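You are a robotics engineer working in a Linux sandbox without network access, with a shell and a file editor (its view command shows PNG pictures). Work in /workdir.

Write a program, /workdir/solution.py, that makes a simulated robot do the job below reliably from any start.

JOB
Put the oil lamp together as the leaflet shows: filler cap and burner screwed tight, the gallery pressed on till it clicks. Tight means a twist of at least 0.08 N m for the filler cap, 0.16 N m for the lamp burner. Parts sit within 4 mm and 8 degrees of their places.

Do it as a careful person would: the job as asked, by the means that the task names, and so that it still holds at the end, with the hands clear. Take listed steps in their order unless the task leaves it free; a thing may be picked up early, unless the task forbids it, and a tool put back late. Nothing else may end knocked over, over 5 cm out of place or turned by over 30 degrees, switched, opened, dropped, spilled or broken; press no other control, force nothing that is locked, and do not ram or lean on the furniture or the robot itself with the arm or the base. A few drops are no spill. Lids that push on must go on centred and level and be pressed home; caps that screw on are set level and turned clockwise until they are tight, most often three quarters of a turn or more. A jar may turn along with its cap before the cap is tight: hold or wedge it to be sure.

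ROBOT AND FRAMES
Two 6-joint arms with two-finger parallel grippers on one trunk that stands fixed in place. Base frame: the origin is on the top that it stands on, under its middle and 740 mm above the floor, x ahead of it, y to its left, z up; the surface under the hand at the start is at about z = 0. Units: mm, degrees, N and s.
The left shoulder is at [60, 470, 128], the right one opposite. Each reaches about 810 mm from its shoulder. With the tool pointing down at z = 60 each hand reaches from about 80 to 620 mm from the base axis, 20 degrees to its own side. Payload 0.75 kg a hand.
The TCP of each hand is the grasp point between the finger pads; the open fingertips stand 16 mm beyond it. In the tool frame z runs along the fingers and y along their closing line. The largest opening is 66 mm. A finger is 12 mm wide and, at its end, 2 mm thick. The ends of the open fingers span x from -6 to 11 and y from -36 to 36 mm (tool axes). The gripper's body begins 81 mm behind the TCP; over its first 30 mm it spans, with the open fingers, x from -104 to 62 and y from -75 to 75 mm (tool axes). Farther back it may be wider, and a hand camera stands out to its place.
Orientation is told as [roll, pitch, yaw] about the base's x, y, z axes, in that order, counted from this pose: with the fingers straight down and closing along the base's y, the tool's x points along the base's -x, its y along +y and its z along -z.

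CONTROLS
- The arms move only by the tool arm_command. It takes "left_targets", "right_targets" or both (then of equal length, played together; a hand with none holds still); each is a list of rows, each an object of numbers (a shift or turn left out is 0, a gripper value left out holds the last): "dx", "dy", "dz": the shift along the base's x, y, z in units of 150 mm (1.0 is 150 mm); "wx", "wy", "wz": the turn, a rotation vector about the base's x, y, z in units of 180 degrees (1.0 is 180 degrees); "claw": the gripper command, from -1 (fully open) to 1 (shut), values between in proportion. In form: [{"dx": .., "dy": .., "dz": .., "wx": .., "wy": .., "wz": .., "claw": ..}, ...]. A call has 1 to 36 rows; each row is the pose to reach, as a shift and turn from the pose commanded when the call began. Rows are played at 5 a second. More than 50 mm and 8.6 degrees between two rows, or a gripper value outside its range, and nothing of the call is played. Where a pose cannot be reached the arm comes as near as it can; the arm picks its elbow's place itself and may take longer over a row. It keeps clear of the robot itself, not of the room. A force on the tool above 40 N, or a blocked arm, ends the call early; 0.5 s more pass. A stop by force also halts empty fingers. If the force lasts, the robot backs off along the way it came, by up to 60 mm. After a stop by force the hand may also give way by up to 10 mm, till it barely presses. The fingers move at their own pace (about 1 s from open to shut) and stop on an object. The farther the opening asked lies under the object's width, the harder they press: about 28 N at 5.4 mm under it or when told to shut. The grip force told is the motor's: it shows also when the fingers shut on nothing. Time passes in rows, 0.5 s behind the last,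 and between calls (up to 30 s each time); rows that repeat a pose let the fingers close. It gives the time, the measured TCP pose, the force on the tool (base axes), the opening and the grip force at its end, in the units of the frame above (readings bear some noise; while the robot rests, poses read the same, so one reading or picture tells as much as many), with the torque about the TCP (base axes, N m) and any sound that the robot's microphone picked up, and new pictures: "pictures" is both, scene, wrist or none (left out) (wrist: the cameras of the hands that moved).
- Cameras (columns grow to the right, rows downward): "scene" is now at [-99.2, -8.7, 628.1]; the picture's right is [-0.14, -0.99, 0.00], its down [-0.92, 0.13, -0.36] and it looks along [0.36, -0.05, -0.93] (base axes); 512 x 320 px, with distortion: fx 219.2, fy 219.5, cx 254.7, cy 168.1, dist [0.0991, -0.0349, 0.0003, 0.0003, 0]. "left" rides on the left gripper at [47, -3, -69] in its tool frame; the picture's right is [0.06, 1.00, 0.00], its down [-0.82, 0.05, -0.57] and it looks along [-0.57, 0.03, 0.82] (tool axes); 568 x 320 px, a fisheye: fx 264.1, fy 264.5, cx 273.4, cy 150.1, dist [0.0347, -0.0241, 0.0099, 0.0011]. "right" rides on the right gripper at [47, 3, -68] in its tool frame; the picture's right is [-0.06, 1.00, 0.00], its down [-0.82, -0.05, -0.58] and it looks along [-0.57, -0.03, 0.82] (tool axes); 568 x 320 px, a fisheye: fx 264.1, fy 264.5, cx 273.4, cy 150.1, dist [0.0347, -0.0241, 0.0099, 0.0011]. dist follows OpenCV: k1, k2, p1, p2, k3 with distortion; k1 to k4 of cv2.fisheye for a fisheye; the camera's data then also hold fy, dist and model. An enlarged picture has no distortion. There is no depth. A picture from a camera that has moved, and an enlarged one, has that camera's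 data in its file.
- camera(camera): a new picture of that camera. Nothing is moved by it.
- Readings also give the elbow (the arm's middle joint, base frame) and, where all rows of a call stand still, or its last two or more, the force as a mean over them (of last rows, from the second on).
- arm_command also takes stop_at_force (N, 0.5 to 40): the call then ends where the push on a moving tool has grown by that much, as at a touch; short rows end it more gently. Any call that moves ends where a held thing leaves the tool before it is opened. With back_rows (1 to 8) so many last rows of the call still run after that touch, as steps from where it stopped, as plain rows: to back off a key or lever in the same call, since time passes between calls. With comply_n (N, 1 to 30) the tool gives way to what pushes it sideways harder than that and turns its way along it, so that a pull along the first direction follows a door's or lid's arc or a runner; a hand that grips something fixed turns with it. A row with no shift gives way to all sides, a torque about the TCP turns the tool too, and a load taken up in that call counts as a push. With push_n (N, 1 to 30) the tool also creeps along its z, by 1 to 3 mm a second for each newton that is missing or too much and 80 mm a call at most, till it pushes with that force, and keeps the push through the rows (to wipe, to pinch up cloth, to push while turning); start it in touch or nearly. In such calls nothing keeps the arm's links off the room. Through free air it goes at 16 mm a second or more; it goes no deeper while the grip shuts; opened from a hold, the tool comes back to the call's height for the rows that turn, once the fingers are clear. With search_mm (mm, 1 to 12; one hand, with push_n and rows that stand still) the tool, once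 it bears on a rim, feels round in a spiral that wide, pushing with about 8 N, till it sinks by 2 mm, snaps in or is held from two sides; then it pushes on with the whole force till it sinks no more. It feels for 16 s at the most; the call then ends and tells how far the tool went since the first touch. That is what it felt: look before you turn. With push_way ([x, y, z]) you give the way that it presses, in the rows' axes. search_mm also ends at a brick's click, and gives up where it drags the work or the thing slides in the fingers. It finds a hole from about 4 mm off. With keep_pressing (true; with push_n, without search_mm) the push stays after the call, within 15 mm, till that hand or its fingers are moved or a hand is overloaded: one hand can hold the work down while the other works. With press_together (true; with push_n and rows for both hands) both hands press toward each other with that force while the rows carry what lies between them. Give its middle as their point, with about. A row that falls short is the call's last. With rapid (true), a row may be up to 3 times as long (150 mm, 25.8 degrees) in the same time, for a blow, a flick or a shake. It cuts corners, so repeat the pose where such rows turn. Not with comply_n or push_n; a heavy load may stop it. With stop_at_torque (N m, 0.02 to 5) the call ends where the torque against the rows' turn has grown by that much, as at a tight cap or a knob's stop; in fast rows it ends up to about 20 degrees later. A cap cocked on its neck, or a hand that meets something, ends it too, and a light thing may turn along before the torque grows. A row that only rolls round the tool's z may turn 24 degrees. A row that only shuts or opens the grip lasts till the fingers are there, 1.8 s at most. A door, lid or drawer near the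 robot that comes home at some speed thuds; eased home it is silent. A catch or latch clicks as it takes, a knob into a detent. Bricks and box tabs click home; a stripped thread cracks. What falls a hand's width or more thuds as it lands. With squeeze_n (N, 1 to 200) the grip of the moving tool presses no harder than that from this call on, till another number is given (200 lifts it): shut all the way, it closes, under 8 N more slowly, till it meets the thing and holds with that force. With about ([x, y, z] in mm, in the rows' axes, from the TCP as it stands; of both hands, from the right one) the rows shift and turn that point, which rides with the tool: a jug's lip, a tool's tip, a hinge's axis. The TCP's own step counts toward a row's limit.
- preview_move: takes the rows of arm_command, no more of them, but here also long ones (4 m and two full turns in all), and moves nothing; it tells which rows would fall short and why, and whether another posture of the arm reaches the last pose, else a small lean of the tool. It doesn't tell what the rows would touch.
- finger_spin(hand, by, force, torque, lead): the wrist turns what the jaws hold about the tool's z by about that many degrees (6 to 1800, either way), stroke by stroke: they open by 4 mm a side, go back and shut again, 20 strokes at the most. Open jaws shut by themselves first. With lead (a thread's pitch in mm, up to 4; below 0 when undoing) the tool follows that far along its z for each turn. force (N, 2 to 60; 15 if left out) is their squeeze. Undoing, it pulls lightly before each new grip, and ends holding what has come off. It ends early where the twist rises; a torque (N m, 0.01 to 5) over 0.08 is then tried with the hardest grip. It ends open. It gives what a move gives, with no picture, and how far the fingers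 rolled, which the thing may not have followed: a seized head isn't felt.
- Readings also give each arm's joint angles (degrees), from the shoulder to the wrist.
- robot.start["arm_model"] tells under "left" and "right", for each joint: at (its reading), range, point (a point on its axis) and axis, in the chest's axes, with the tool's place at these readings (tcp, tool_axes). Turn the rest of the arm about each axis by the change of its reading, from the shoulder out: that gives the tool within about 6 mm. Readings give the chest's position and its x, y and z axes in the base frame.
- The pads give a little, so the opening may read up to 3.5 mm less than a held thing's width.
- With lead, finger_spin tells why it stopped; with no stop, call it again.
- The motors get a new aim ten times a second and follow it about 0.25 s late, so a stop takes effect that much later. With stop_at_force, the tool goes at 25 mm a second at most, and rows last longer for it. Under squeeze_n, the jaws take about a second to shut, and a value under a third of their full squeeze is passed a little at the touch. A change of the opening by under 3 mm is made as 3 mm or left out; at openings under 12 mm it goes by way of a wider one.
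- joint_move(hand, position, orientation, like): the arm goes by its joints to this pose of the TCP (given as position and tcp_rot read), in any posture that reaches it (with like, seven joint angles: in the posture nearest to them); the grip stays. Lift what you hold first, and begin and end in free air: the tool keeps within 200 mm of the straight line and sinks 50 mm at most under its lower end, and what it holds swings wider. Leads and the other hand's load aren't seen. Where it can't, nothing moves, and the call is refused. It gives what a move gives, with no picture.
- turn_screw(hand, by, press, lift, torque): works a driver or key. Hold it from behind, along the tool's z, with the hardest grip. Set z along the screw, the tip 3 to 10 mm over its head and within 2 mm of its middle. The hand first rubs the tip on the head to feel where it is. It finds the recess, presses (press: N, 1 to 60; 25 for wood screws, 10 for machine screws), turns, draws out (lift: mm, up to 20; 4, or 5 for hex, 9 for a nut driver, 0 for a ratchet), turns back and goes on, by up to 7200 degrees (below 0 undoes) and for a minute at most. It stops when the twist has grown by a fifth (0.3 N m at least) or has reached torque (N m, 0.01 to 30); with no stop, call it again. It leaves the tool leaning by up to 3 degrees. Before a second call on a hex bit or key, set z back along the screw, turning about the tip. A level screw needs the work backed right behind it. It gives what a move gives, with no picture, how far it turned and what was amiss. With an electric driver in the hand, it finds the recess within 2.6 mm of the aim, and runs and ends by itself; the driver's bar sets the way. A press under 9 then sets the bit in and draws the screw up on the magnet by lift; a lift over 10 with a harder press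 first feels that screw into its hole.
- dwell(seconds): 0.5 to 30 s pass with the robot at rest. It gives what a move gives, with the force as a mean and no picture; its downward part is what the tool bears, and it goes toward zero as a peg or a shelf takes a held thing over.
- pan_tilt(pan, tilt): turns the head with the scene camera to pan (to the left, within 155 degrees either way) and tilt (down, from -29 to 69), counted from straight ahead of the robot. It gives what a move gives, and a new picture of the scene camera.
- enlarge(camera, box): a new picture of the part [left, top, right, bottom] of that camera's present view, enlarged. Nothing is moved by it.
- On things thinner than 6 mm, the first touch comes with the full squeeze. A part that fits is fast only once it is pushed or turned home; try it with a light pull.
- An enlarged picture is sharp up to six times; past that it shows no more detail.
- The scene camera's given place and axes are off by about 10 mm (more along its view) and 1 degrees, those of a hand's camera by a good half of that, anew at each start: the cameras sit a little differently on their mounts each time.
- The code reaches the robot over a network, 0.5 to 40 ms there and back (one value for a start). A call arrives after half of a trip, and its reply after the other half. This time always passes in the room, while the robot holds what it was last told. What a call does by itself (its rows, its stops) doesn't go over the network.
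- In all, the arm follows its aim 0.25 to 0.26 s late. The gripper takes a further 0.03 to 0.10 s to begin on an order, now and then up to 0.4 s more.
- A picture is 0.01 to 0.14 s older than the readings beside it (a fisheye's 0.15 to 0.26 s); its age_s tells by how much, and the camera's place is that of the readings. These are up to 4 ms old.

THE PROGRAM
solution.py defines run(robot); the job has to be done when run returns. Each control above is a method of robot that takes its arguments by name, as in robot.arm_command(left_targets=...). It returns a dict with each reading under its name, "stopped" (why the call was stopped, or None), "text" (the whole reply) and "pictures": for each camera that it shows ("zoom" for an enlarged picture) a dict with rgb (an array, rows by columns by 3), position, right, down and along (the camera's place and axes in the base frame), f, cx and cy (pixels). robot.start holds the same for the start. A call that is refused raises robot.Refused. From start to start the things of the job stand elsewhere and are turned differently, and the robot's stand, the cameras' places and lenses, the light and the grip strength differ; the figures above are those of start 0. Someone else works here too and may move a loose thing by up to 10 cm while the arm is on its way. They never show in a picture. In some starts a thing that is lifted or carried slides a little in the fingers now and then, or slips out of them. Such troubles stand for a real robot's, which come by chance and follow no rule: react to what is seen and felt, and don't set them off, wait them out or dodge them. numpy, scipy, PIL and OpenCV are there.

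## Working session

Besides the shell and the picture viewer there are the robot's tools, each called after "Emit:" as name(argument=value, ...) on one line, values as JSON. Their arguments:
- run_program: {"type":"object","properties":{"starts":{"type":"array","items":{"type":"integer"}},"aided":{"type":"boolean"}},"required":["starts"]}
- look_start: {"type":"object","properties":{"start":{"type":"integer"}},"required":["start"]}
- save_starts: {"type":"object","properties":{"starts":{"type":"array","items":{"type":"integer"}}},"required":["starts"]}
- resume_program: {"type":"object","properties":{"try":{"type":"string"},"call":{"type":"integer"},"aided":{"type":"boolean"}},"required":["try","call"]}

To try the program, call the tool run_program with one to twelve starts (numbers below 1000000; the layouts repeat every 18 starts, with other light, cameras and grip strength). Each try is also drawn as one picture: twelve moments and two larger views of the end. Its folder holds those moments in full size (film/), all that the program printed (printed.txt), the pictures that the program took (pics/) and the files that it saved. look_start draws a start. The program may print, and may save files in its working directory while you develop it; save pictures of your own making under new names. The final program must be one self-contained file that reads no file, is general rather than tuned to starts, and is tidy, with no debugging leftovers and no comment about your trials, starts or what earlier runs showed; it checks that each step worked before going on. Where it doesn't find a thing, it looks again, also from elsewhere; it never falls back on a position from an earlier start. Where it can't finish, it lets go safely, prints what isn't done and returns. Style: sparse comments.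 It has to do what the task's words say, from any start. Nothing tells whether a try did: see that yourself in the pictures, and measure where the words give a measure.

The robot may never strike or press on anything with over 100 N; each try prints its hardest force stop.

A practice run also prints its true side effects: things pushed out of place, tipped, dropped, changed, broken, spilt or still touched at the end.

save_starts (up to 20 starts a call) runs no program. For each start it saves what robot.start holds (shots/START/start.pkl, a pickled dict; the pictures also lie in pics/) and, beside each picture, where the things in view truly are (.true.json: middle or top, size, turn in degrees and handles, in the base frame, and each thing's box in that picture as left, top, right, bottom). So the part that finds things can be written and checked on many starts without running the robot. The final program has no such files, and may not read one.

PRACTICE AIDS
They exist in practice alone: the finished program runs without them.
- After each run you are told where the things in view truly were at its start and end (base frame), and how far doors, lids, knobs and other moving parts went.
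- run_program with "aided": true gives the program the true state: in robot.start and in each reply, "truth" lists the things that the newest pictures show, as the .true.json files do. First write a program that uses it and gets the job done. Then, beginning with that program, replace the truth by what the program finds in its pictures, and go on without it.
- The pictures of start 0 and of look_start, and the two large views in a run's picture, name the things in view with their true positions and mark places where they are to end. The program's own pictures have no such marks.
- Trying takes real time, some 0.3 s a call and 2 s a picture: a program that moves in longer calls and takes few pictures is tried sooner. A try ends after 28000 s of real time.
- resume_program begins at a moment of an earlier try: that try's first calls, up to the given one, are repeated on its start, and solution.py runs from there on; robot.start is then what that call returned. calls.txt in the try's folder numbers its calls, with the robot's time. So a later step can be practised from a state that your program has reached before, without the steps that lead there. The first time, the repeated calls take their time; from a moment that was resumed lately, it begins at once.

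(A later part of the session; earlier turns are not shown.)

```bash
cd /workdir && cat src/30_vision.py src/35_parts.py
```

```text
# ---------------------------------------------------------------- shapes and pictures

class Lathe:
    """A solid of revolution, from its (radius, height) profile."""

    def __init__(self, profile, at=(0, 0, 0), glass=False):
        self.a = np.array(profile, float)
        self.b = np.roll(self.a, -1, 0)
        along = unit(self.b - self.a)
        self.n = np.c_[along[:, 1], -along[:, 0]]
        self.crease = (self.n * np.roll(self.n, 1, 0)).sum(1) < 0.82
        self.at, self.glass = np.array(at, float), glass

    def edges(self, eye, step):
        """Points, tangents and whether on the outline, of what may show as edges from eye."""
        eye = eye - self.at
        rho, facing = max(np.hypot(*eye[:2]), 1e-6), np.arctan2(eye[1], eye[0])
        found = []
        for i, (r, z) in enumerate(self.a):
            n = self.n[i]
            if r > 0:
                count = int(np.clip(2 * np.pi * r / step, 16, 110))
                phi = (np.arange(count) + 0.37 * i) * 2 * np.pi / count
                one, two = [m[0] * (rho * np.cos(phi - facing) - r) + m[1] * (eye[2] - z) > 0
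                            for m in (self.n[i - 1], n)]
                keep = (one != two) | (self.crease[i] & (one | self.glass))
                out = unit(n + self.n[i - 1])
                found += [(r, z, p, 0, 0, 1, *out, o) for p, o in zip(phi[keep], (one != two)[keep])]
            cos = (r - n[1] * (eye[2] - z) / n[0]) / rho if n[0] > 0.05 else 1
            if abs(cos) < 1:
                d = self.b[i] - self.a[i]
                count = int(norm(d) / step + 0.6)
                found += [(*(self.a[i] + d * (j + 0.5) / count), facing + sign * np.arccos(cos), *unit(d), 0, *n, 1)
                          for j in range(count) for sign in (1, -1)]
        r, z, phi, dr, dz, round_, nr, nz, outline = np.array(found).T[:, :, None]
        radial, level = np.c_[np.cos(phi), np.sin(phi), 0 * phi], np.c_[-np.sin(phi), np.cos(phi), 0 * phi]
        return self.at + r * radial + z * Z, dr * radial + dz * Z + round_ * level, nr * radial + nz * Z, outline[:, 0]

    def hides(self, points, eye):
        if self.glass:
            return np.zeros(len(points), bool)
        P, D = points - self.at, unit(eye - points)
        nr, nz = self.n.T
        u, v = (self.n * self.a).sum(1) - nz * P[:, 2:], -nz * D[:, 2:]
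        A = nr ** 2 * (D[:, :2] ** 2).sum(1)[:, None] - v * v
        B = nr ** 2 * (P[:, :2] * D[:, :2]).sum(1)[:, None] - u * v
        C = nr ** 2 * (P[:, :2] ** 2).sum(1)[:, None] - u * u
        A = np.where(np.abs(A) < 1e-12, 1e-12, A)
        root = np.sqrt(np.maximum(B * B - A * C, 0))
        d = self.b - self.a
        hidden = np.zeros(len(P), bool)
        for t in ((root - B) / A, (-root - B) / A):
            Q = P[:, None] + t[..., None] * D[:, None]
            r, z = np.hypot(Q[..., 0], Q[..., 1]) - self.a[:, 0], Q[..., 2] - self.a[:, 1]
            f = (r * d[:, 0] + z * d[:, 1]) / (d * d).sum(1)
            hidden |= ((t > 1.0) & (t < norm(eye - self.at) + 100) & (f >= 0) & (f <= 1)
                       & (np.abs(r * nr + z * nz) < 0.05)).any(1)
        return hidden


class Lines:
    """Straight edges."""

    def __init__(self, *segments):
        self.segments = np.array(segments, float)

    def edges(self, eye, step):
        rows = [np.r_[a + (b - a) * (j + 0.5) / n, unit(b - a)]
                for a, b in self.segments for n in [max(2, int(norm(b - a) / step))] for j in range(n)]
        rows = np.array(rows)
        return rows[:, :3], rows[:, 3:], unit(eye - rows[:, :3]), np.ones(len(rows))

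    def hides(self, points, eye):
        return np.zeros(len(points), bool)


def finger_edges(opening):
    outline = [((7.8, 0, 14.5), (-0.9, 0, 14.5)), ((-1.7, 0, 13), (-10, 0, -35)), ((9.3, 0, -25), (15, 0, -45))]
    return Lines(*[[(x, side * (opening / 2 + y), z) for x, y, z in ends] for ends in outline for side in (1, -1)])


def behind_fingers(points, eye, opening):
    """Whether a finger stands between eye and points, all in the tool's frame."""
    hidden = np.zeros(len(points), bool)
    for side in (1, -1):
        normals = np.array([[0, 0, 1], [1, 0, 0.3], [-1, 0, 0.18], [0, -side, 0], [0, side, 0.36], [0, 0, -1]])
        limits = np.array([15.5, 13.8, 5.0, 0.3 - opening / 2, opening / 2 + 8.5, 85])
        start, rate = points @ normals.T - limits, (eye - points) @ normals.T
        t = -start / np.where(np.abs(rate) < 1e-9, 1e-9, rate)
        hidden |= np.where(rate < 0, t, 0).max(1) < np.where(rate >= 0, t, 1).min(1)
    return hidden


class View:
    """An undistorted picture and the camera's place as the robot reads it."""

    def __init__(self, camera, data):
        self.camera, self.rgb = camera, np.ascontiguousarray(data["rgb"])
        self.given = camera_pose(data)
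        self.f, self.centre = data["f"], np.array([data["cx"], data["cy"]])
        self.size = np.array(self.rgb.shape[1::-1])
        smooth = cv2.GaussianBlur(self.rgb.astype(np.float32), (0, 0), 0.8)
        self.tint = smooth / (smooth.mean(2, keepdims=True) + 15)
        self.layers = np.dstack([np.sqrt(smooth.mean(2) + 10) * 22, (self.tint[..., 0] - self.tint[..., 2]) * 130,
                                 (self.tint[..., 1] * 2 - self.tint[..., 0] - self.tint[..., 2]) * 70])
        self._grain, self._blurred = None, {}

    def pixels(self, points):
        return points[..., :2] / np.maximum(points[..., 2:], 1e-3) * self.f + self.centre

    def rays(self, pixels):
        pixels = np.asarray(pixels, float)
        return np.concatenate([(pixels - self.centre) / self.f, np.ones(pixels.shape[:-1] + (1,))], -1)

    def inside(self, pixels, border=3):
        return ((pixels > border) & (pixels < self.size - 1 - border)).all(-1)

    def edges_across(self, pixels, normals, reach):
        """Offsets and strengths of the clearest edges along each normal."""
        d = np.arange(-reach - 1, reach + 1.01, 0.5)
        line = pixels[:, None] + d[:, None] * normals[:, None]
        sideways = np.c_[-normals[:, 1], normals[:, 0]][:, None]
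        values = sum(sample(self.layers, line + s * sideways) for s in (-1.5, 0, 1.5)) / 3
        g = np.linalg.norm(values[:, 2:] - values[:, :-2], axis=2)
        low, mid, high = g[:, :-2], g[:, 1:-1], g[:, 2:]
        offset = d[2:-2] + 0.25 * (low - high) / np.minimum(low - 2 * mid + high, -1e-6)
        peak = np.where((mid >= low) & (mid > high), mid, 0)
        best = np.argsort(-peak, 1)[:, :6]
        peak, offset = np.take_along_axis(peak, best, 1), np.take_along_axis(offset, best, 1)
        return np.where(peak > 0, offset, 0), peak ** 2 / (peak ** 2 + 16)

    def grain(self, blur):
        """Direction of the edges near each pixel, as a vector of twice their angle."""
        if self._grain is None:
            gx, gy = (cv2.Sobel(self.layers, -1, i, 1 - i) / 8 for i in (1, 0))
            xx, xy, yy = gx * gx, gx * gy, gy * gy
            self._grain = 0
            for part in (slice(0, 1), slice(1, 3)):
                a, b, c = (m[..., part].sum(2) for m in (xx, xy, yy))
                self._grain = self._grain + np.dstack([a - c, 2 * b]) / (a + c + 20)[..., None]
        if blur not in self._blurred:
            self._blurred = {blur: cv2.GaussianBlur(self._grain, (0, 0), blur)}
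        return self._blurred[blur]


def camera_pose(data):
    U, _, V = np.linalg.svd(np.array([data["right"], data["down"], data["along"]], float).T)
    return Pose(data["position"], U @ V)


def sample(image, pixels, border=cv2.BORDER_REPLICATE):
    pixels = np.asarray(pixels, np.float32)
    return cv2.remap(image, pixels[..., 0], pixels[..., 1], cv2.INTER_LINEAR, borderMode=border)


# ---------------------------------------------------------------- the parts

FILLER = Lathe([(0, 41), (11.5, 41), (11.5, 42.8), (7.3, 42.8), (7.3, 50), (6.3, 51), (5.3, 51), (5.3, 50.8),
                (0, 50.8)], at=(50, 0, 0))
SPOKES = Lines(*[[r * heading(a) + s * heading(a + 90) + 3.3 * Z for r in (23, 51)]
                 for a in (0, 120, 240) for s in (-2.5, 2.5)])
MARKS = {"font": FILLER, "ring": SPOKES}
SHAPES = {
    "stand": [Lathe([(0, 0), (80, 0), (80, 5), (72.8, 11), (72, 26), (68.7, 26), (67, 10), (0, 10)])],
    "font": [Lathe([(0, 0), (62, 0), (66, 2.2), (66, 35), (64.8, 38), (19, 45), (19, 60), (14.3, 60), (14.3, 44),
                    (0, 44)])],
    "cap": [Lathe([(0, 0), (12.4, 0), (12.4, 13), (6, 14.5), (0, 15)])],
    "burner": [Lathe([(0, 0), (12.5, 0), (13.8, 1.5), (13.8, 8), (21.8, 8), (21.8, 24), (16, 24), (16, 42),
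                      (14.6, 43.5), (7.6, 43.5), (7.6, 67), (6.7, 68), (5, 68), (4.5, 50), (0, 50)])],
    "ring": [Lathe([(52, 0), (63, 0), (63, 12.3), (61.3, 12.3), (59.7, 3.3), (52, 3.3)]),
             Lathe([(16.5, 0), (21.1, 0), (21.1, 10), (16.5, 10)])],
    "wick": [Lathe([(8, 0), (11.1, 0), (11.1, 24.5), (10.5, 25.7), (8, 25.7)])],
    "spreader": [Lathe([(0, 0), (3, 0), (4, 1), (4, 18), (7, 18), (7, 31), (9.5, 31), (9.5, 32.5), (0, 32.5)])],
    "gallery": [Lathe([(16, 0), (23.5, 0), (24.6, 5), (25.4, 10), (25.7, 28), (24, 28), (22.5, 17), (22, 13.2),
                       (12.4, 13.2), (12.4, 10), (16, 10)])],
    "chimney": [Lathe([(19.5, 0), (21, 0), (21, 17), (22.8, 30), (25, 43), (24.5, 54), (21.7, 66), (18.2, 88),
                       (17.6, 105), (17, 150), (15.2, 150), (16.5, 86), (23.5, 45), (19.5, 16)], glass=True)],
    "shade": [Lathe([(55.7, 0), (58.4, 0), (58.4, 12), (57.7, 23), (56.2, 31), (51.4, 43.5), (47.2, 52), (42, 60),
                     (35.3, 65.5), (30, 69.5), (30, 88), (27, 88), (27, 68), (50, 42)])],
}
RADIUS = {name: max(s.a[:, 0].max() for s in shapes if isinstance(s, Lathe)) for name, shapes in SHAPES.items()}
HEIGHT = {name: max(s.a[:, 1].max() for s in shapes if isinstance(s, Lathe)) for name, shapes in SHAPES.items()}

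# Where the fingers hold it (height on the part, depth on the tool), its width there, the tool's tilts, its mass.
Grip = namedtuple("Grip", "height depth width tilts mass")
LEANS = (0, 10, -10, 20, -20, 30, 40)
GRIPS = {
    "font": Grip(54, 9, 38, LEANS[:6], 0.3),
    "cap": Grip(9, 10.5, 24.8, LEANS, 0.02),
    "burner": Grip(35, 8, 31.2, LEANS, 0.1),
    "ring": Grip(6, 11, 42.2, LEANS[:6], 0.08),
    "wick": Grip(17, 6, 22.2, LEANS, 0.0),
    "spreader": Grip(30, 7, 19, LEANS, 0.01),
    "gallery": Grip(19, 6, 51.2, LEANS, 0.04),
    "chimney": Grip(125, 0, 34.6, (30, 20, 40, 10, 50, 0, 60, -20), 0.06),
    "shade": Grip(80, 5, 60, (60, 55, 65, 70), 0.2),
}

# What it goes on and where; how far above that it is clear of the lamp, and first meets a close fit.
Seat = namedtuple("Seat", "on at clear entry")
SEATS = {
    "font": Seat("stand", (0, 0, 10), 16, 16),
    "cap": Seat("font", (50, 0, 43), 17, 8),
    "burner": Seat("font", (0, 0, 52), 12, 8),
    "ring": Seat("burner", (0, 0, 24), 44, 19.5),
    "wick": Seat("burner", (0, 0, 43.5), 24.5, 24.5),
    "spreader": Seat("burner", (0, 0, 50), 19, 18),
    "gallery": Seat("burner", (0, 0, 34), 49, 25),
    "chimney": Seat("gallery", (0, 0, 13.2), 36, 15),
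    "shade": Seat("ring", (0, 0, 3.3), 170, 9),
}
```

```bash
cd /workdir && cat src/40_belief.py src/45_scan.py
```

```text
# ---------------------------------------------------------------- what is where

PLAY = np.array([0.04, 0.06, 0.06, 0.12, 0.12, 0.15])


def twist_columns(points, axes):
    return np.c_[np.cross(points, axes), axes].T * np.pi / 180


def spread(pose, pivot, shifts, turns):
    """Covariance of a pose that may shift, and turn about a pivot, by these deviations."""
    G = np.eye(6)
    G[:3, 3:] = np.radians(np.cross(np.eye(3), pose.p - pivot).T)
    return G @ np.diag(np.square(np.r_[shifts, turns])) @ G.T


class Belief:
    """A Kalman filter over the errors of arms and cameras and the poses of the parts, fed by picture edges."""

    def __init__(self, link, arms):
        self.arms = arms
        self.value, self.parent, self.slot = {}, {}, {}
        self.P = np.zeros((0, 0))
        self.mount, self.posture = {}, {}
        self.marked = set()
        self.put("head", Pose(), [10, 10, 20, 1.2, 1.2, 1.2])
        for name, arm in arms.items():
            self.mount[name] = arm.pose.inv @ camera_pose(link.robot.start["pictures"][name])
            self.posture[name] = arm.q
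            self.put(name + " base", Pose(arm.shoulder), [10, 5, 3, 0.3, 0.3, 0.1])
            self.put(name + " joints", np.zeros(6), [0.5, 0.6, 0.6, 2, 2.5, 3])
            self.put(name + " play", np.zeros(6), PLAY)
            self.put(name + " eye", self.mount[name], [5, 5, 10, 0.6, 0.6, 0.6])
        self.rng = np.random.default_rng(0)

    def put(self, name, value, sigma, parent=None):
        """Start an estimate afresh; sigma is six deviations or a covariance."""
        if name not in self.slot:
            self.slot[name] = slice(len(self.P), len(self.P) + 6)
            self.P = np.pad(self.P, (0, 6))
        s = self.slot[name]
        self.P[s, :] = self.P[:, s] = 0
        self.P[s, s] = np.diag(np.square(sigma)) if np.ndim(sigma) == 1 else sigma
        self.value[name], self.parent[name] = value, parent

    def doubt(self, name, sigma):
        s = self.slot[name]
        self.P[s, s] += np.diag(np.square(sigma)) if np.ndim(sigma) == 1 else sigma

    def forget(self, name):
        self.value.pop(name, None)

    @property
    def parts(self):
        return [name for name in SHAPES if name in self.value]

    def holder(self, name):
        while name is not None and name not in self.arms:
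            name = self.parent[name]
        return name

    def on_lamp(self, name):
        return name == "stand" or (self.parent.get(name) in SHAPES and self.on_lamp(self.parent[name]))

    def error(self, hand):
        return self.value[hand + " joints"] + self.value[hand + " play"]

    def pose(self, name):
        """Pose of a part or of a hand's tool in the base frame."""
        if name in self.arms:
            return self.value[name + " base"] @ forward(SIDES[name], self.posture[name] + self.error(name))
        parent = self.parent[name]
        return self.value[name] if parent is None else self.pose(parent) @ self.value[name]

    def joints(self, hand, p, R):
        """The readings at which a tool truly has these poses."""
        base = self.value[hand + " base"].inv
        return inverse(SIDES[hand], base @ p, base.R @ R) - self.error(hand)

    def follow(self, hand, q):
        """Take new joint readings; the play in the joints changes as they turn."""
        kept = np.exp(-np.abs(q - self.posture[hand]).max() / 25)
        s = self.slot[hand + " play"]
        self.value[hand + " play"] = self.value[hand + " play"] * kept
        self.P[s, :] *= kept
        self.P[:, s] *= kept
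        self.doubt(hand + " play", PLAY * np.sqrt(1 - kept ** 2))
        self.posture[hand] = q

    def eye(self, camera, given=None):
        return given @ self.value["head"] if camera == "scene" else self.pose(camera) @ self.value[camera + " eye"]

    def block_twists(self, name, frame):
        G = np.zeros((6, len(self.P)))
        origin = frame @ self.value[name].p
        G[:, self.slot[name]] = np.c_[np.r_[frame.R, np.zeros((3, 3))], twist_columns(origin, frame.R.T)]
        return G

    def twists(self, name):
        """How a part or tool moves in the base frame with each number of the state."""
        if name in self.arms:
            base = self.value[name + " base"]
            _, _, points, axes = links(SIDES[name], self.posture[name] + self.error(name))
            G = self.block_twists(name + " base", Pose())
            for block in (" joints", " play"):
                G[:, self.slot[name + block]] = twist_columns(base @ points, axes @ base.R.T)
            return G
        parent = self.parent[name]
        if parent is None:
            return self.block_twists(name, Pose())
        return self.twists(parent) + self.block_twists(name, self.pose(parent))

    def eye_twists(self, view):
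        if view.camera == "scene":
            return self.block_twists("head", view.given)
        return self.twists(view.camera) + self.block_twists(view.camera + " eye", self.pose(view.camera))

    def apply(self, values, step):
        self.value = {name: v.nudged(step[self.slot[name]]) if isinstance(v, Pose) else v + step[self.slot[name]]
                      for name, v in values.items()}

    def hidden(self, points, eye, own):
        hidden = np.zeros(len(points), bool)
        for name in self.parts:
            pose = self.pose(name)
            middle = pose @ (Z * HEIGHT[name] / 2)
            near = (np.linalg.norm(np.cross(unit(eye - points), middle - points), axis=1)
                    < np.hypot(RADIUS[name], HEIGHT[name] / 2) + 2) & ~hidden
            if near.any() and (name == own or own not in self.arms):
                local = pose.inv
                for shape in SHAPES[name]:
                    hidden[near] |= shape.hides(local @ points[near], local @ eye)
        for hand, arm in self.arms.items():
            if own != hand:
                local = self.pose(hand).inv
                hidden |= behind_fingers(local @ points, local @ eye, arm.opening)
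        return hidden

    def outline(self, view, name, spacing=5.0):
        """Visible edge points and tangents of a part, or of a hand's fingers, in its own frame."""
        eye, pose = self.eye(view.camera, view.given), self.pose(name)
        middle = eye.inv @ (pose @ (Z * HEIGHT.get(name, 0) / 2))
        reach = np.hypot(RADIUS.get(name, 50), HEIGHT.get(name, 50) / 2)
        if middle[2] < 25 or not view.inside(view.pixels(middle), -1.5 * reach * view.f / middle[2]):
            return np.zeros((0, 3)), np.zeros((0, 3))
        shapes = [finger_edges(self.arms[name].opening)] if name in self.arms else SHAPES[name]
        shapes = shapes + [MARKS[name]] if name in self.marked else shapes
        step = max(spacing * middle[2] / view.f, reach / 25)
        P, T, out, _ = (np.concatenate(x) for x in zip(*[s.edges(pose.inv @ eye.p, step) for s in shapes]))
        seen = (eye.inv @ pose) @ P
        keep = (seen[:, 2] > 20) & view.inside(view.pixels(seen))
        keep[keep] = ~self.hidden(pose @ (P + 0.2 * out)[keep], eye.p, name)
        return P[keep], T[keep]

    def project(self, view, name, P, T):
        """Pixels, edge normals, scale, and how the pixels move with a twist of the part."""
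        eye, pose = self.eye(view.camera, view.given), self.pose(name)
        world = pose @ P
        Q = eye.inv @ world
        pixels, scale = view.pixels(Q), view.f / Q[:, 2]
        D = (np.eye(3)[:2] - (Q[:, :2] / Q[:, 2:])[:, :, None] * Z) * scale[:, None, None] @ eye.R.T
        along = unit(np.einsum("nij,nj->ni", D, T @ pose.R.T))
        return pixels, np.c_[along[:, 1], -along[:, 0]], scale, np.concatenate([D, np.cross(world[:, None], D)], 2)

    def spot(self, view, name, pose):
        """Start a part's estimate where a picture shows it, tied to the errors of that camera."""
        middle, lying = Z * HEIGHT[name] / 2, abs(pose.axis[2]) < 0.99
        self.put(name, pose, spread(pose, pose @ middle, [60, 60, 0.01 + lying], [0.01 + lying] * 2 + [0.01 + 6 * lying]))
        J = self.project(view, name, middle[None], X[None])[3][0] @ (self.twists(name) - self.eye_twists(view))
        self.P -= self.P @ J.T @ np.linalg.solve(J @ self.P @ J.T + 4 * np.eye(2), J @ self.P)
        self.marked.discard(name)

    def search(self, view, names):
        """Move the estimates, within their doubt, to where the outlines best follow the picture's edges."""
        pixels, doubled, moves, weights = [], [], [], []
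        for name in names:
            P, T = self.outline(view, name)
            if len(P) >= 8:
                pick = np.linspace(0, len(P) - 1, min(len(P), max(50, 260 // len(names)))).astype(int)
                u, n, _, D = self.project(view, name, P[pick], T[pick])
                pixels.append(u)
                doubled.append(np.c_[n[:, 0] ** 2 - n[:, 1] ** 2, 2 * n[:, 0] * n[:, 1]])
                moves.append(D @ (self.twists(name) - self.eye_twists(view)))
                weights.append(np.full(len(u), min(len(P), 150) ** 0.5 / len(u)))
        if not pixels:
            return np.zeros(len(self.P))
        pixels, doubled, moves, weights = map(np.concatenate, (pixels, doubled, moves, weights))
        spread, basis = np.linalg.eigh(self.P)
        root = basis * np.sqrt(np.maximum(spread, 0))
        U, size, V = np.linalg.svd(moves.reshape(-1, len(self.P)) @ root, full_matrices=False)
        shift = size / np.sqrt(len(pixels))
        k = int((shift > 0.7).sum())
        if k == 0:
            return np.zeros(len(self.P))
        modes, shift = U[:, :k] * size[:k], shift[:k]
        crowd = self.rng.normal(size=(int(np.clip(40 * shift[0], 150, 1500)), k)) * 1.3
        crowd[0] = 0
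        for blur in np.geomspace(np.clip(shift[0] / 4, 1.5, 4), 1.2, 7):
            at = pixels + (crowd @ modes.T).reshape(len(crowd), -1, 2)
            fit = (sample(view.grain(blur), at, cv2.BORDER_CONSTANT) * doubled).sum(2) @ weights
            best = crowd[np.argsort(0.025 * (crowd ** 2).sum(1) - fit * np.sqrt(blur))[:20]]
            jitter = self.rng.normal(size=(300, k)) * np.minimum(1.2 * blur / shift, 0.6)
            crowd = np.vstack([best, np.repeat(best, 15, 0) + jitter * self.rng.uniform(0.3, 1.5, (300, 1))])
        return root @ V[:k].T @ best[0]

    def fit(self, view, names, prior, step):
        """Refine a step from the prior. Returns it, the information gained and each part's share of found edges."""
        info, support = np.zeros_like(self.P), {}
        for reach, sigmas in ((7, (3, 2, 1.4)), (4, (1.2, 0.8, 0.7))):
            self.apply(prior, step)
            found = {}
            for name in names:
                P, T = self.outline(view, name)
                if len(P) >= 8:
                    u, n, scale, _ = self.project(view, name, P, T)
                    loose = np.maximum(1, scale / 4)
                    found[name] = (P, T, u, n, loose, *view.edges_across(u, n, int(reach * loose.mean())))
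            for sigma in sigmas:
                info, pull, support = np.zeros_like(self.P), np.zeros(len(self.P)), {}
                for name, (P, T, u0, n, loose, offsets, strengths) in found.items():
                    u, _, scale, D = self.project(view, name, P, T)
                    gaps = offsets - ((u - u0) * n).sum(1)[:, None]
                    odds = strengths * np.exp(-0.5 * (gaps / (sigma * loose)[:, None]) ** 2)
                    gap, odds = gaps[np.arange(len(P)), odds.argmax(1)], odds.max(1)
                    w = odds / (odds + 0.15) / (0.4 ** 2 + (0.15 * scale) ** 2) * min(1, 30 / len(P))
                    J = np.einsum("ni,nij->nj", n, D) @ (self.twists(name) - self.eye_twists(view))
                    info += J.T @ (J * w[:, None])
                    pull += J.T @ (w * (gap + J @ step))
                    support[name] = (float(np.minimum(1, 2 * odds).mean()), len(P))
                step = self.P @ np.linalg.solve(np.eye(len(self.P)) + info @ self.P, pull)
                self.apply(prior, step)
        return step, info, support

    def find_mark(self, view, name):
        """Turn a part's estimate about its axis till its filler neck or its spokes fit the picture."""
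        eye, pose, scores = self.eye(view.camera, view.given), self.pose(name), []
        turns = np.arange(0, 360 if name == "font" else 120, 1.5)
        grain = view.grain(1.5)
        for turn in turns:
            spun = about(2, turn)
            P, T, _, _ = MARKS[name].edges((pose.inv @ eye.p) @ spun, 2.0)
            u, n, _, _ = self.project(view, name, P @ spun.T, T @ spun.T)
            doubled = np.c_[n[:, 0] ** 2 - n[:, 1] ** 2, 2 * n[:, 0] * n[:, 1]]
            scores.append((sample(grain, u[None], cv2.BORDER_CONSTANT)[0] * doubled).sum(1).mean())
        scores = np.array(scores)
        best = turns[scores.argmax()]
        rival = scores[np.abs(wrap((turns - best) * 240 / len(turns))) > 25].max()
        if scores.max() > max(0.15, 1.5 * rival):
            self.value[name] = self.value[name] @ Pose(R=about(2, best))
            self.doubt(name, np.r_[0, 0, 0, 1.5 * np.abs(self.value[name].axis)])
            self.marked.add(name)
        return scores.max(), rival

    def observe(self, view, names, least=0.4):
        """Update from a picture. Returns the share of edges found for each part that was in view."""
        for hand, arm in self.arms.items():
            self.follow(hand, arm.joints_at(view.given @ self.mount[hand].inv) if hand == view.camera else arm.q)
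        prior = dict(self.value)
        step, info, support = self.fit(view, names, prior, self.search(view, names))
        shares = {name: share for name, (share, _) in support.items()}
        good = [name for name in support if shares[name] >= least]
        if good and len(good) < len(support):
            step, info, support = self.fit(view, good, prior, step)
            shares.update({name: share for name, (share, _) in support.items()})
        if good:
            self.P = np.linalg.solve(np.eye(len(self.P)) + self.P @ info, self.P)
            self.P = (self.P + self.P.T) / 2
        else:
            self.value = prior
        return shares


# ---------------------------------------------------------------- finding things on the table

Find = namedtuple("Find", "score name pose")
BLOCK = [Lathe([(3, 0), (22.6, 0), (22.6, 20), (3, 20)])]
STUFF = {"stand": "iron", "font": "brass", "ring": "brass", "burner": "brass", "gallery": "brass", "cap": "brass",
         "shade": "green", "chimney": "pale", "wick": "pale", "spreader": "pale", "block": "wood"}


def ramp(x, low, high):
    return np.clip((x - low) / (high - low), 0, 1)


def stitch(tiles, f=640.0):
    """One picture from several enlargements of the same view."""
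    low = np.min([-t.centre / t.f for t in tiles], 0)
    size = ((np.max([(t.size - 1 - t.centre) / t.f for t in tiles], 0) - low) * f).astype(int)
    rgb = np.zeros((size[1], size[0], 3), np.uint8)
    for t in tiles:
        M = np.c_[np.eye(2) * f / t.f, -low * f - t.centre * f / t.f]
        cv2.warpAffine(t.rgb, M, tuple(size), rgb, borderMode=cv2.BORDER_TRANSPARENT)
    given = tiles[0].given
    return View(tiles[0].camera, dict(zip(("right", "down", "along"), given.R.T), rgb=rgb, position=given.p,
                                      f=f, cx=-low[0] * f, cy=-low[1] * f))


def rests(name):
    """The poses in which a part can rest on the table, upright first."""
    profile = np.vstack([shape.a for shape in SHAPES[name]])
    rim = cv2.convexHull(np.vstack([profile, profile * [-1, 1]]).astype(np.float32))[:, 0].astype(float)
    poses = [Pose()]
    for a, b in zip(rim, np.roll(rim, -1, 0)):
        out = unit([b[1] - a[1], a[0] - b[0]])
        tilt = np.degrees(np.arctan2(out[0], -out[1]))
        balance = (np.array([0, 0.45 * HEIGHT[name]]) - a) @ unit(b - a)
        if out[0] > -1e-6 and abs(tilt) > 45 and norm(b - a) > 10 and -2 < balance < norm(b - a) + 2:
            poses.append(Pose(Z * (out @ a), about(1, abs(tilt))))
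    return poses


class Scan:
    """Tells the table from what stands on it, and matches the parts' silhouettes against that."""

    def __init__(self, view, eye):
        self.view, self.eye = view, eye
        logs = np.log(cv2.GaussianBlur(view.rgb.astype(np.float32), (0, 0), 0.9) + 8)
        colour = logs @ np.float32([[1 / 3, 1, -1], [1 / 3, 0, 2], [1 / 3, -1, -1]])
        coarse = colour[::8, ::8]
        ground = self.ground(np.dstack(np.meshgrid(*(np.arange(n)[::8] for n in view.size))))
        bare = (np.abs(ground[..., :2] - [200, 0]) < [350, 400]).all(2) & (coarse[..., 0] > 4.0)
        usual = np.median(coarse[bare] if bare.any() else coarse.reshape(-1, 3), 0)
        for _ in range(2):
            like = (np.abs(coarse - usual) < [0.6, 0.08, 0.07]).all(2, keepdims=True).astype(np.float32)
            sums = cv2.GaussianBlur(np.dstack([(coarse - usual) * like, like]), (0, 0), view.f / 90)
            usual = usual + sums[..., :3] / (sums[..., 3:] + 0.02)
        light, warm, green = np.moveaxis(colour - cv2.resize(usual, tuple(view.size)), 2, 0)
        self.table = ramp(abs(warm), 0.11, 0.05) * ramp(abs(green), 0.14, 0.08) * ramp(light, -1.1, -0.8)
        self.paper = (light > 0.2) & (warm < -0.03)
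        self.stuff = {"brass": ramp(warm, 0.2, 0.45) * ramp(green, 0.2, 0.3),
                      "wood": ramp(warm, 0.1, 0.2) * ramp(green, 0.42, 0.3) * ramp(light, -0.9, -0.6),
                      "green": ramp(warm, 0, -0.2) * ramp(green, 0.3, 0.6),
                      "iron": ramp(warm, -0.05, -0.15) * ramp(green, 0.3, 0.2) * ramp(light, -0.4, -0.6),
                      "pale": ramp(abs(warm + 0.23), 0.18, 0.12) * ramp(green, 0.25, 0.15) * ramp(light, -0.7, -0.45)}

    def ground(self, pixels, height=0.0):
        rays = self.view.rays(pixels) @ self.eye.R.T
        return self.eye.p + rays * (height - self.eye.p[2]) / np.minimum(rays[..., 2:], -0.1)

    def pixels(self, points):
        return self.view.pixels(self.eye.inv @ points)

    def silhouette(self, name, pose, border):
        """A part's mask and the pixel of its top left corner."""
        circle = np.array([heading(a) for a in range(0, 361, 18)])
        rings = [self.pixels(pose @ (s.a[:, :1, None] * circle + s.a[:, 1:, None] * Z)) for s in SHAPES.get(name, BLOCK)]
        quads = np.concatenate([np.stack([a[:, :-1], a[:, 1:], b[:, 1:], b[:, :-1]], 2).reshape(-1, 4, 2)
                                for a in rings for b in [np.roll(a, -1, 0)]]).clip(-400, self.view.size + 400)
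        corner = quads.min((0, 1)).astype(int) - border
        mask = np.zeros((quads.max((0, 1)).astype(int) + border + 2 - corner)[::-1], np.uint8)
        for quad in np.round((quads - corner) * 8).astype(np.int32):
            cv2.fillConvexPoly(mask, quad, 1, shift=3)
        return mask, corner

    @staticmethod
    def patch(image, corner, shape):
        """A cut from a map, with zeros where it reaches past the picture."""
        return cv2.warpAffine(image, np.c_[np.eye(2), -corner], tuple(shape[::-1]), flags=cv2.INTER_NEAREST)

    def match(self, name, pose, reach):
        """Slide a silhouette by up to reach pixels to where it has its stuff inside and table round it."""
        mask, corner = self.silhouette(name, pose, 7)
        core = cv2.erode(mask, np.ones((2, 2), np.uint8))
        band = cv2.dilate(mask, np.ones((11, 11), np.uint8)) - cv2.dilate(mask, np.ones((3, 3), np.uint8))
        stuff, table = (self.patch(m, corner - reach, np.add(mask.shape, 2 * reach))
                        for m in (self.stuff[STUFF[name]], self.table))
        share, inside, outside = (
            cv2.matchTemplate(image, np.float32(weights / max(weights.sum(), 1)), cv2.TM_CCORR)
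            for image, weights in ((stuff, core), (table, core), (0.4 + 0.6 * table - 0.4 * stuff, band)))
        _, score, _, at = cv2.minMaxLoc((outside - inside) * ramp(share, 0.1, 0.45))
        middle = pose @ (Z * HEIGHT.get(name, 20) / 2)
        moved = self.ground(self.pixels(middle) + at - reach, middle[2])
        return Find(score, name, pose.shifted(moved - middle))

    def edge_score(self, name, pose):
        if name not in SHAPES:
            return 0.8
        eye = pose.inv @ self.eye.p
        P, T, out, _ = (np.concatenate(x) for x in zip(*[s.edges(eye, RADIUS[name] / 6) for s in SHAPES[name]]))
        seen = ~np.any([s.hides(P + 0.2 * out, eye) for s in SHAPES[name]], 0)
        u = self.pixels(pose @ P[seen])
        t = unit(self.pixels(pose @ (P + 0.1 * T)[seen]) - u)
        doubled = np.c_[t[:, 1] ** 2 - t[:, 0] ** 2, -2 * t[:, 0] * t[:, 1]]
        shifts = np.mgrid[-2:3, -2:3].reshape(2, -1).T[:, None]
        return float((sample(self.view.grain(0.7), u + shifts, cv2.BORDER_CONSTANT) * doubled).sum(2).mean(1).max())

    def top_misfit(self, name, pose):
        """The wick and the spreader look alike, but only the wick has a dark bore."""
        if name not in ("wick", "spreader"):
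            return 0.0
        top = pose @ (Z * HEIGHT[name]) if pose.axis[2] > 0 else pose.p
        solid = float(sample(self.stuff["pale"], self.pixels(top) + np.mgrid[-1:2, -1:2].T).mean())
        return 0.6 * (solid if name == "wick" else 1 - solid)

    def seeds(self, name):
        """Pixels at which a patch of the part's stuff and size stands out from the table."""
        size = max(2.0, 0.25 * min(RADIUS.get(name, 23), 50) * self.view.f / max(self.eye.p[2], 80))
        stuff, table = (cv2.resize(m, None, fx=0.5, fy=0.5, interpolation=cv2.INTER_AREA)
                        for m in (self.stuff[STUFF[name]], self.table))
        peaks = cv2.GaussianBlur(stuff, (0, 0), 1.3 * size) * cv2.GaussianBlur(table, (0, 0), 3.5 * size) ** 2
        at = np.argwhere((peaks == cv2.dilate(peaks, np.ones((int(size) * 4 + 1,) * 2))) & (peaks > 0.02))
        at = 2.0 * at[np.argsort(-peaks[tuple(at.T)]), ::-1]
        return at[(np.abs(self.ground(at)[:, :2] - [280, 0]) < [520, 560]).all(1)][:12]

    def candidates(self, name, tipped):
        def spun(pose, yaw):
            return pose.turned(about(2, yaw), pose @ (Z * HEIGHT.get(name, 20) / 2))

        found = []
        for seed in self.seeds(name):
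            for rest in rests(name) if tipped else [Pose()]:
                middle, lying = rest @ (Z * HEIGHT.get(name, 20) / 2), abs(rest.axis[2]) < 0.99
                spot = self.ground(seed, middle[2])
                reach = int(0.7 * max(RADIUS.get(name, 23), middle[2]) * self.view.f / norm(spot - self.eye.p)) + 6
                find = max((self.match(name, spun(rest.shifted(spot - middle), yaw), reach)
                            for yaw in (range(0, 360, 20) if lying else [0])), key=lambda f: f.score)
                if find.score > 0.3:
                    find = max((self.match(name, spun(find.pose, yaw), 5)
                                for yaw in (range(-12, 13, 4) if lying else [0])), key=lambda f: f.score)
                    detail = self.edge_score(name, find.pose) - (0 if lying else self.top_misfit(name, find.pose))
                    found.append(find._replace(score=find.score + detail))
        return found

    def explain(self, name, pose):
        """Take a known thing out of the maps."""
        mask, corner = self.silhouette(name, pose, 4)
        self.blank(self.patch(cv2.dilate(mask, np.ones((3, 3), np.uint8)), -corner, self.table.shape) > 0)

    def blank(self, where):
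        self.table[where] = 0.5
        for stuff in self.stuff.values():
            stuff[where] = 0

    def find(self, names, tipped=()):
        """Poses for as many of these things as can be told apart; the sure ones are settled first."""
        found = {}
        self.pool=[]
        for least in (1.7, 1.0):
            pool = [find for name in names if name not in found for find in self.candidates(name, name in tipped)]
            self.pool+=pool
            for find in sorted(pool, key=lambda f: -f.score):
                if find.name not in found and find.score > least and self.match(find.name, find.pose, 0).score > 0.3:
                    found[find.name] = find
                    self.explain(find.name, find.pose)
        return found

    def bare_share(self, name, pose):
        """How much of a part's silhouette shows bare table."""
        mask, corner = self.silhouette(name, pose, 2)
        core = cv2.erode(mask, np.ones((3, 3), np.uint8))
        return float((self.patch(self.table, corner, mask.shape) * core).sum() / max(core.sum(), 1))

    def leaflet(self):
        """Pixels along the leaflet's foot, if it shows; it is taken out of the maps."""
        rows, columns = np.nonzero(self.paper)
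        ahead = np.zeros(self.paper.shape, np.uint8)
        ahead[rows, columns] = (np.abs(self.ground(np.c_[columns, rows])[:, :2] - [900, 250]) < [650, 600]).all(1)
        ahead = cv2.morphologyEx(ahead, cv2.MORPH_CLOSE, np.ones((5, 5), np.uint8))
        blobs = cv2.findContours(ahead, cv2.RETR_EXTERNAL, cv2.CHAIN_APPROX_NONE)[0]
        sheet = np.zeros_like(ahead)
        cv2.drawContours(sheet, sorted(blobs, key=cv2.contourArea)[-1:], -1, 1, -1)
        sheet = cv2.morphologyEx(sheet, cv2.MORPH_OPEN, np.ones((45, 45), np.uint8))
        columns = np.flatnonzero(sheet.any(0))
        if len(columns) < 100:
            return None
        rows = len(sheet) - sheet[::-1, columns].argmax(0)
        self.blank(cv2.dilate(sheet, np.ones((5, 5), np.uint8)) > 0)
        return np.c_[columns, rows][rows > np.percentile(rows, 75) - 20]
```

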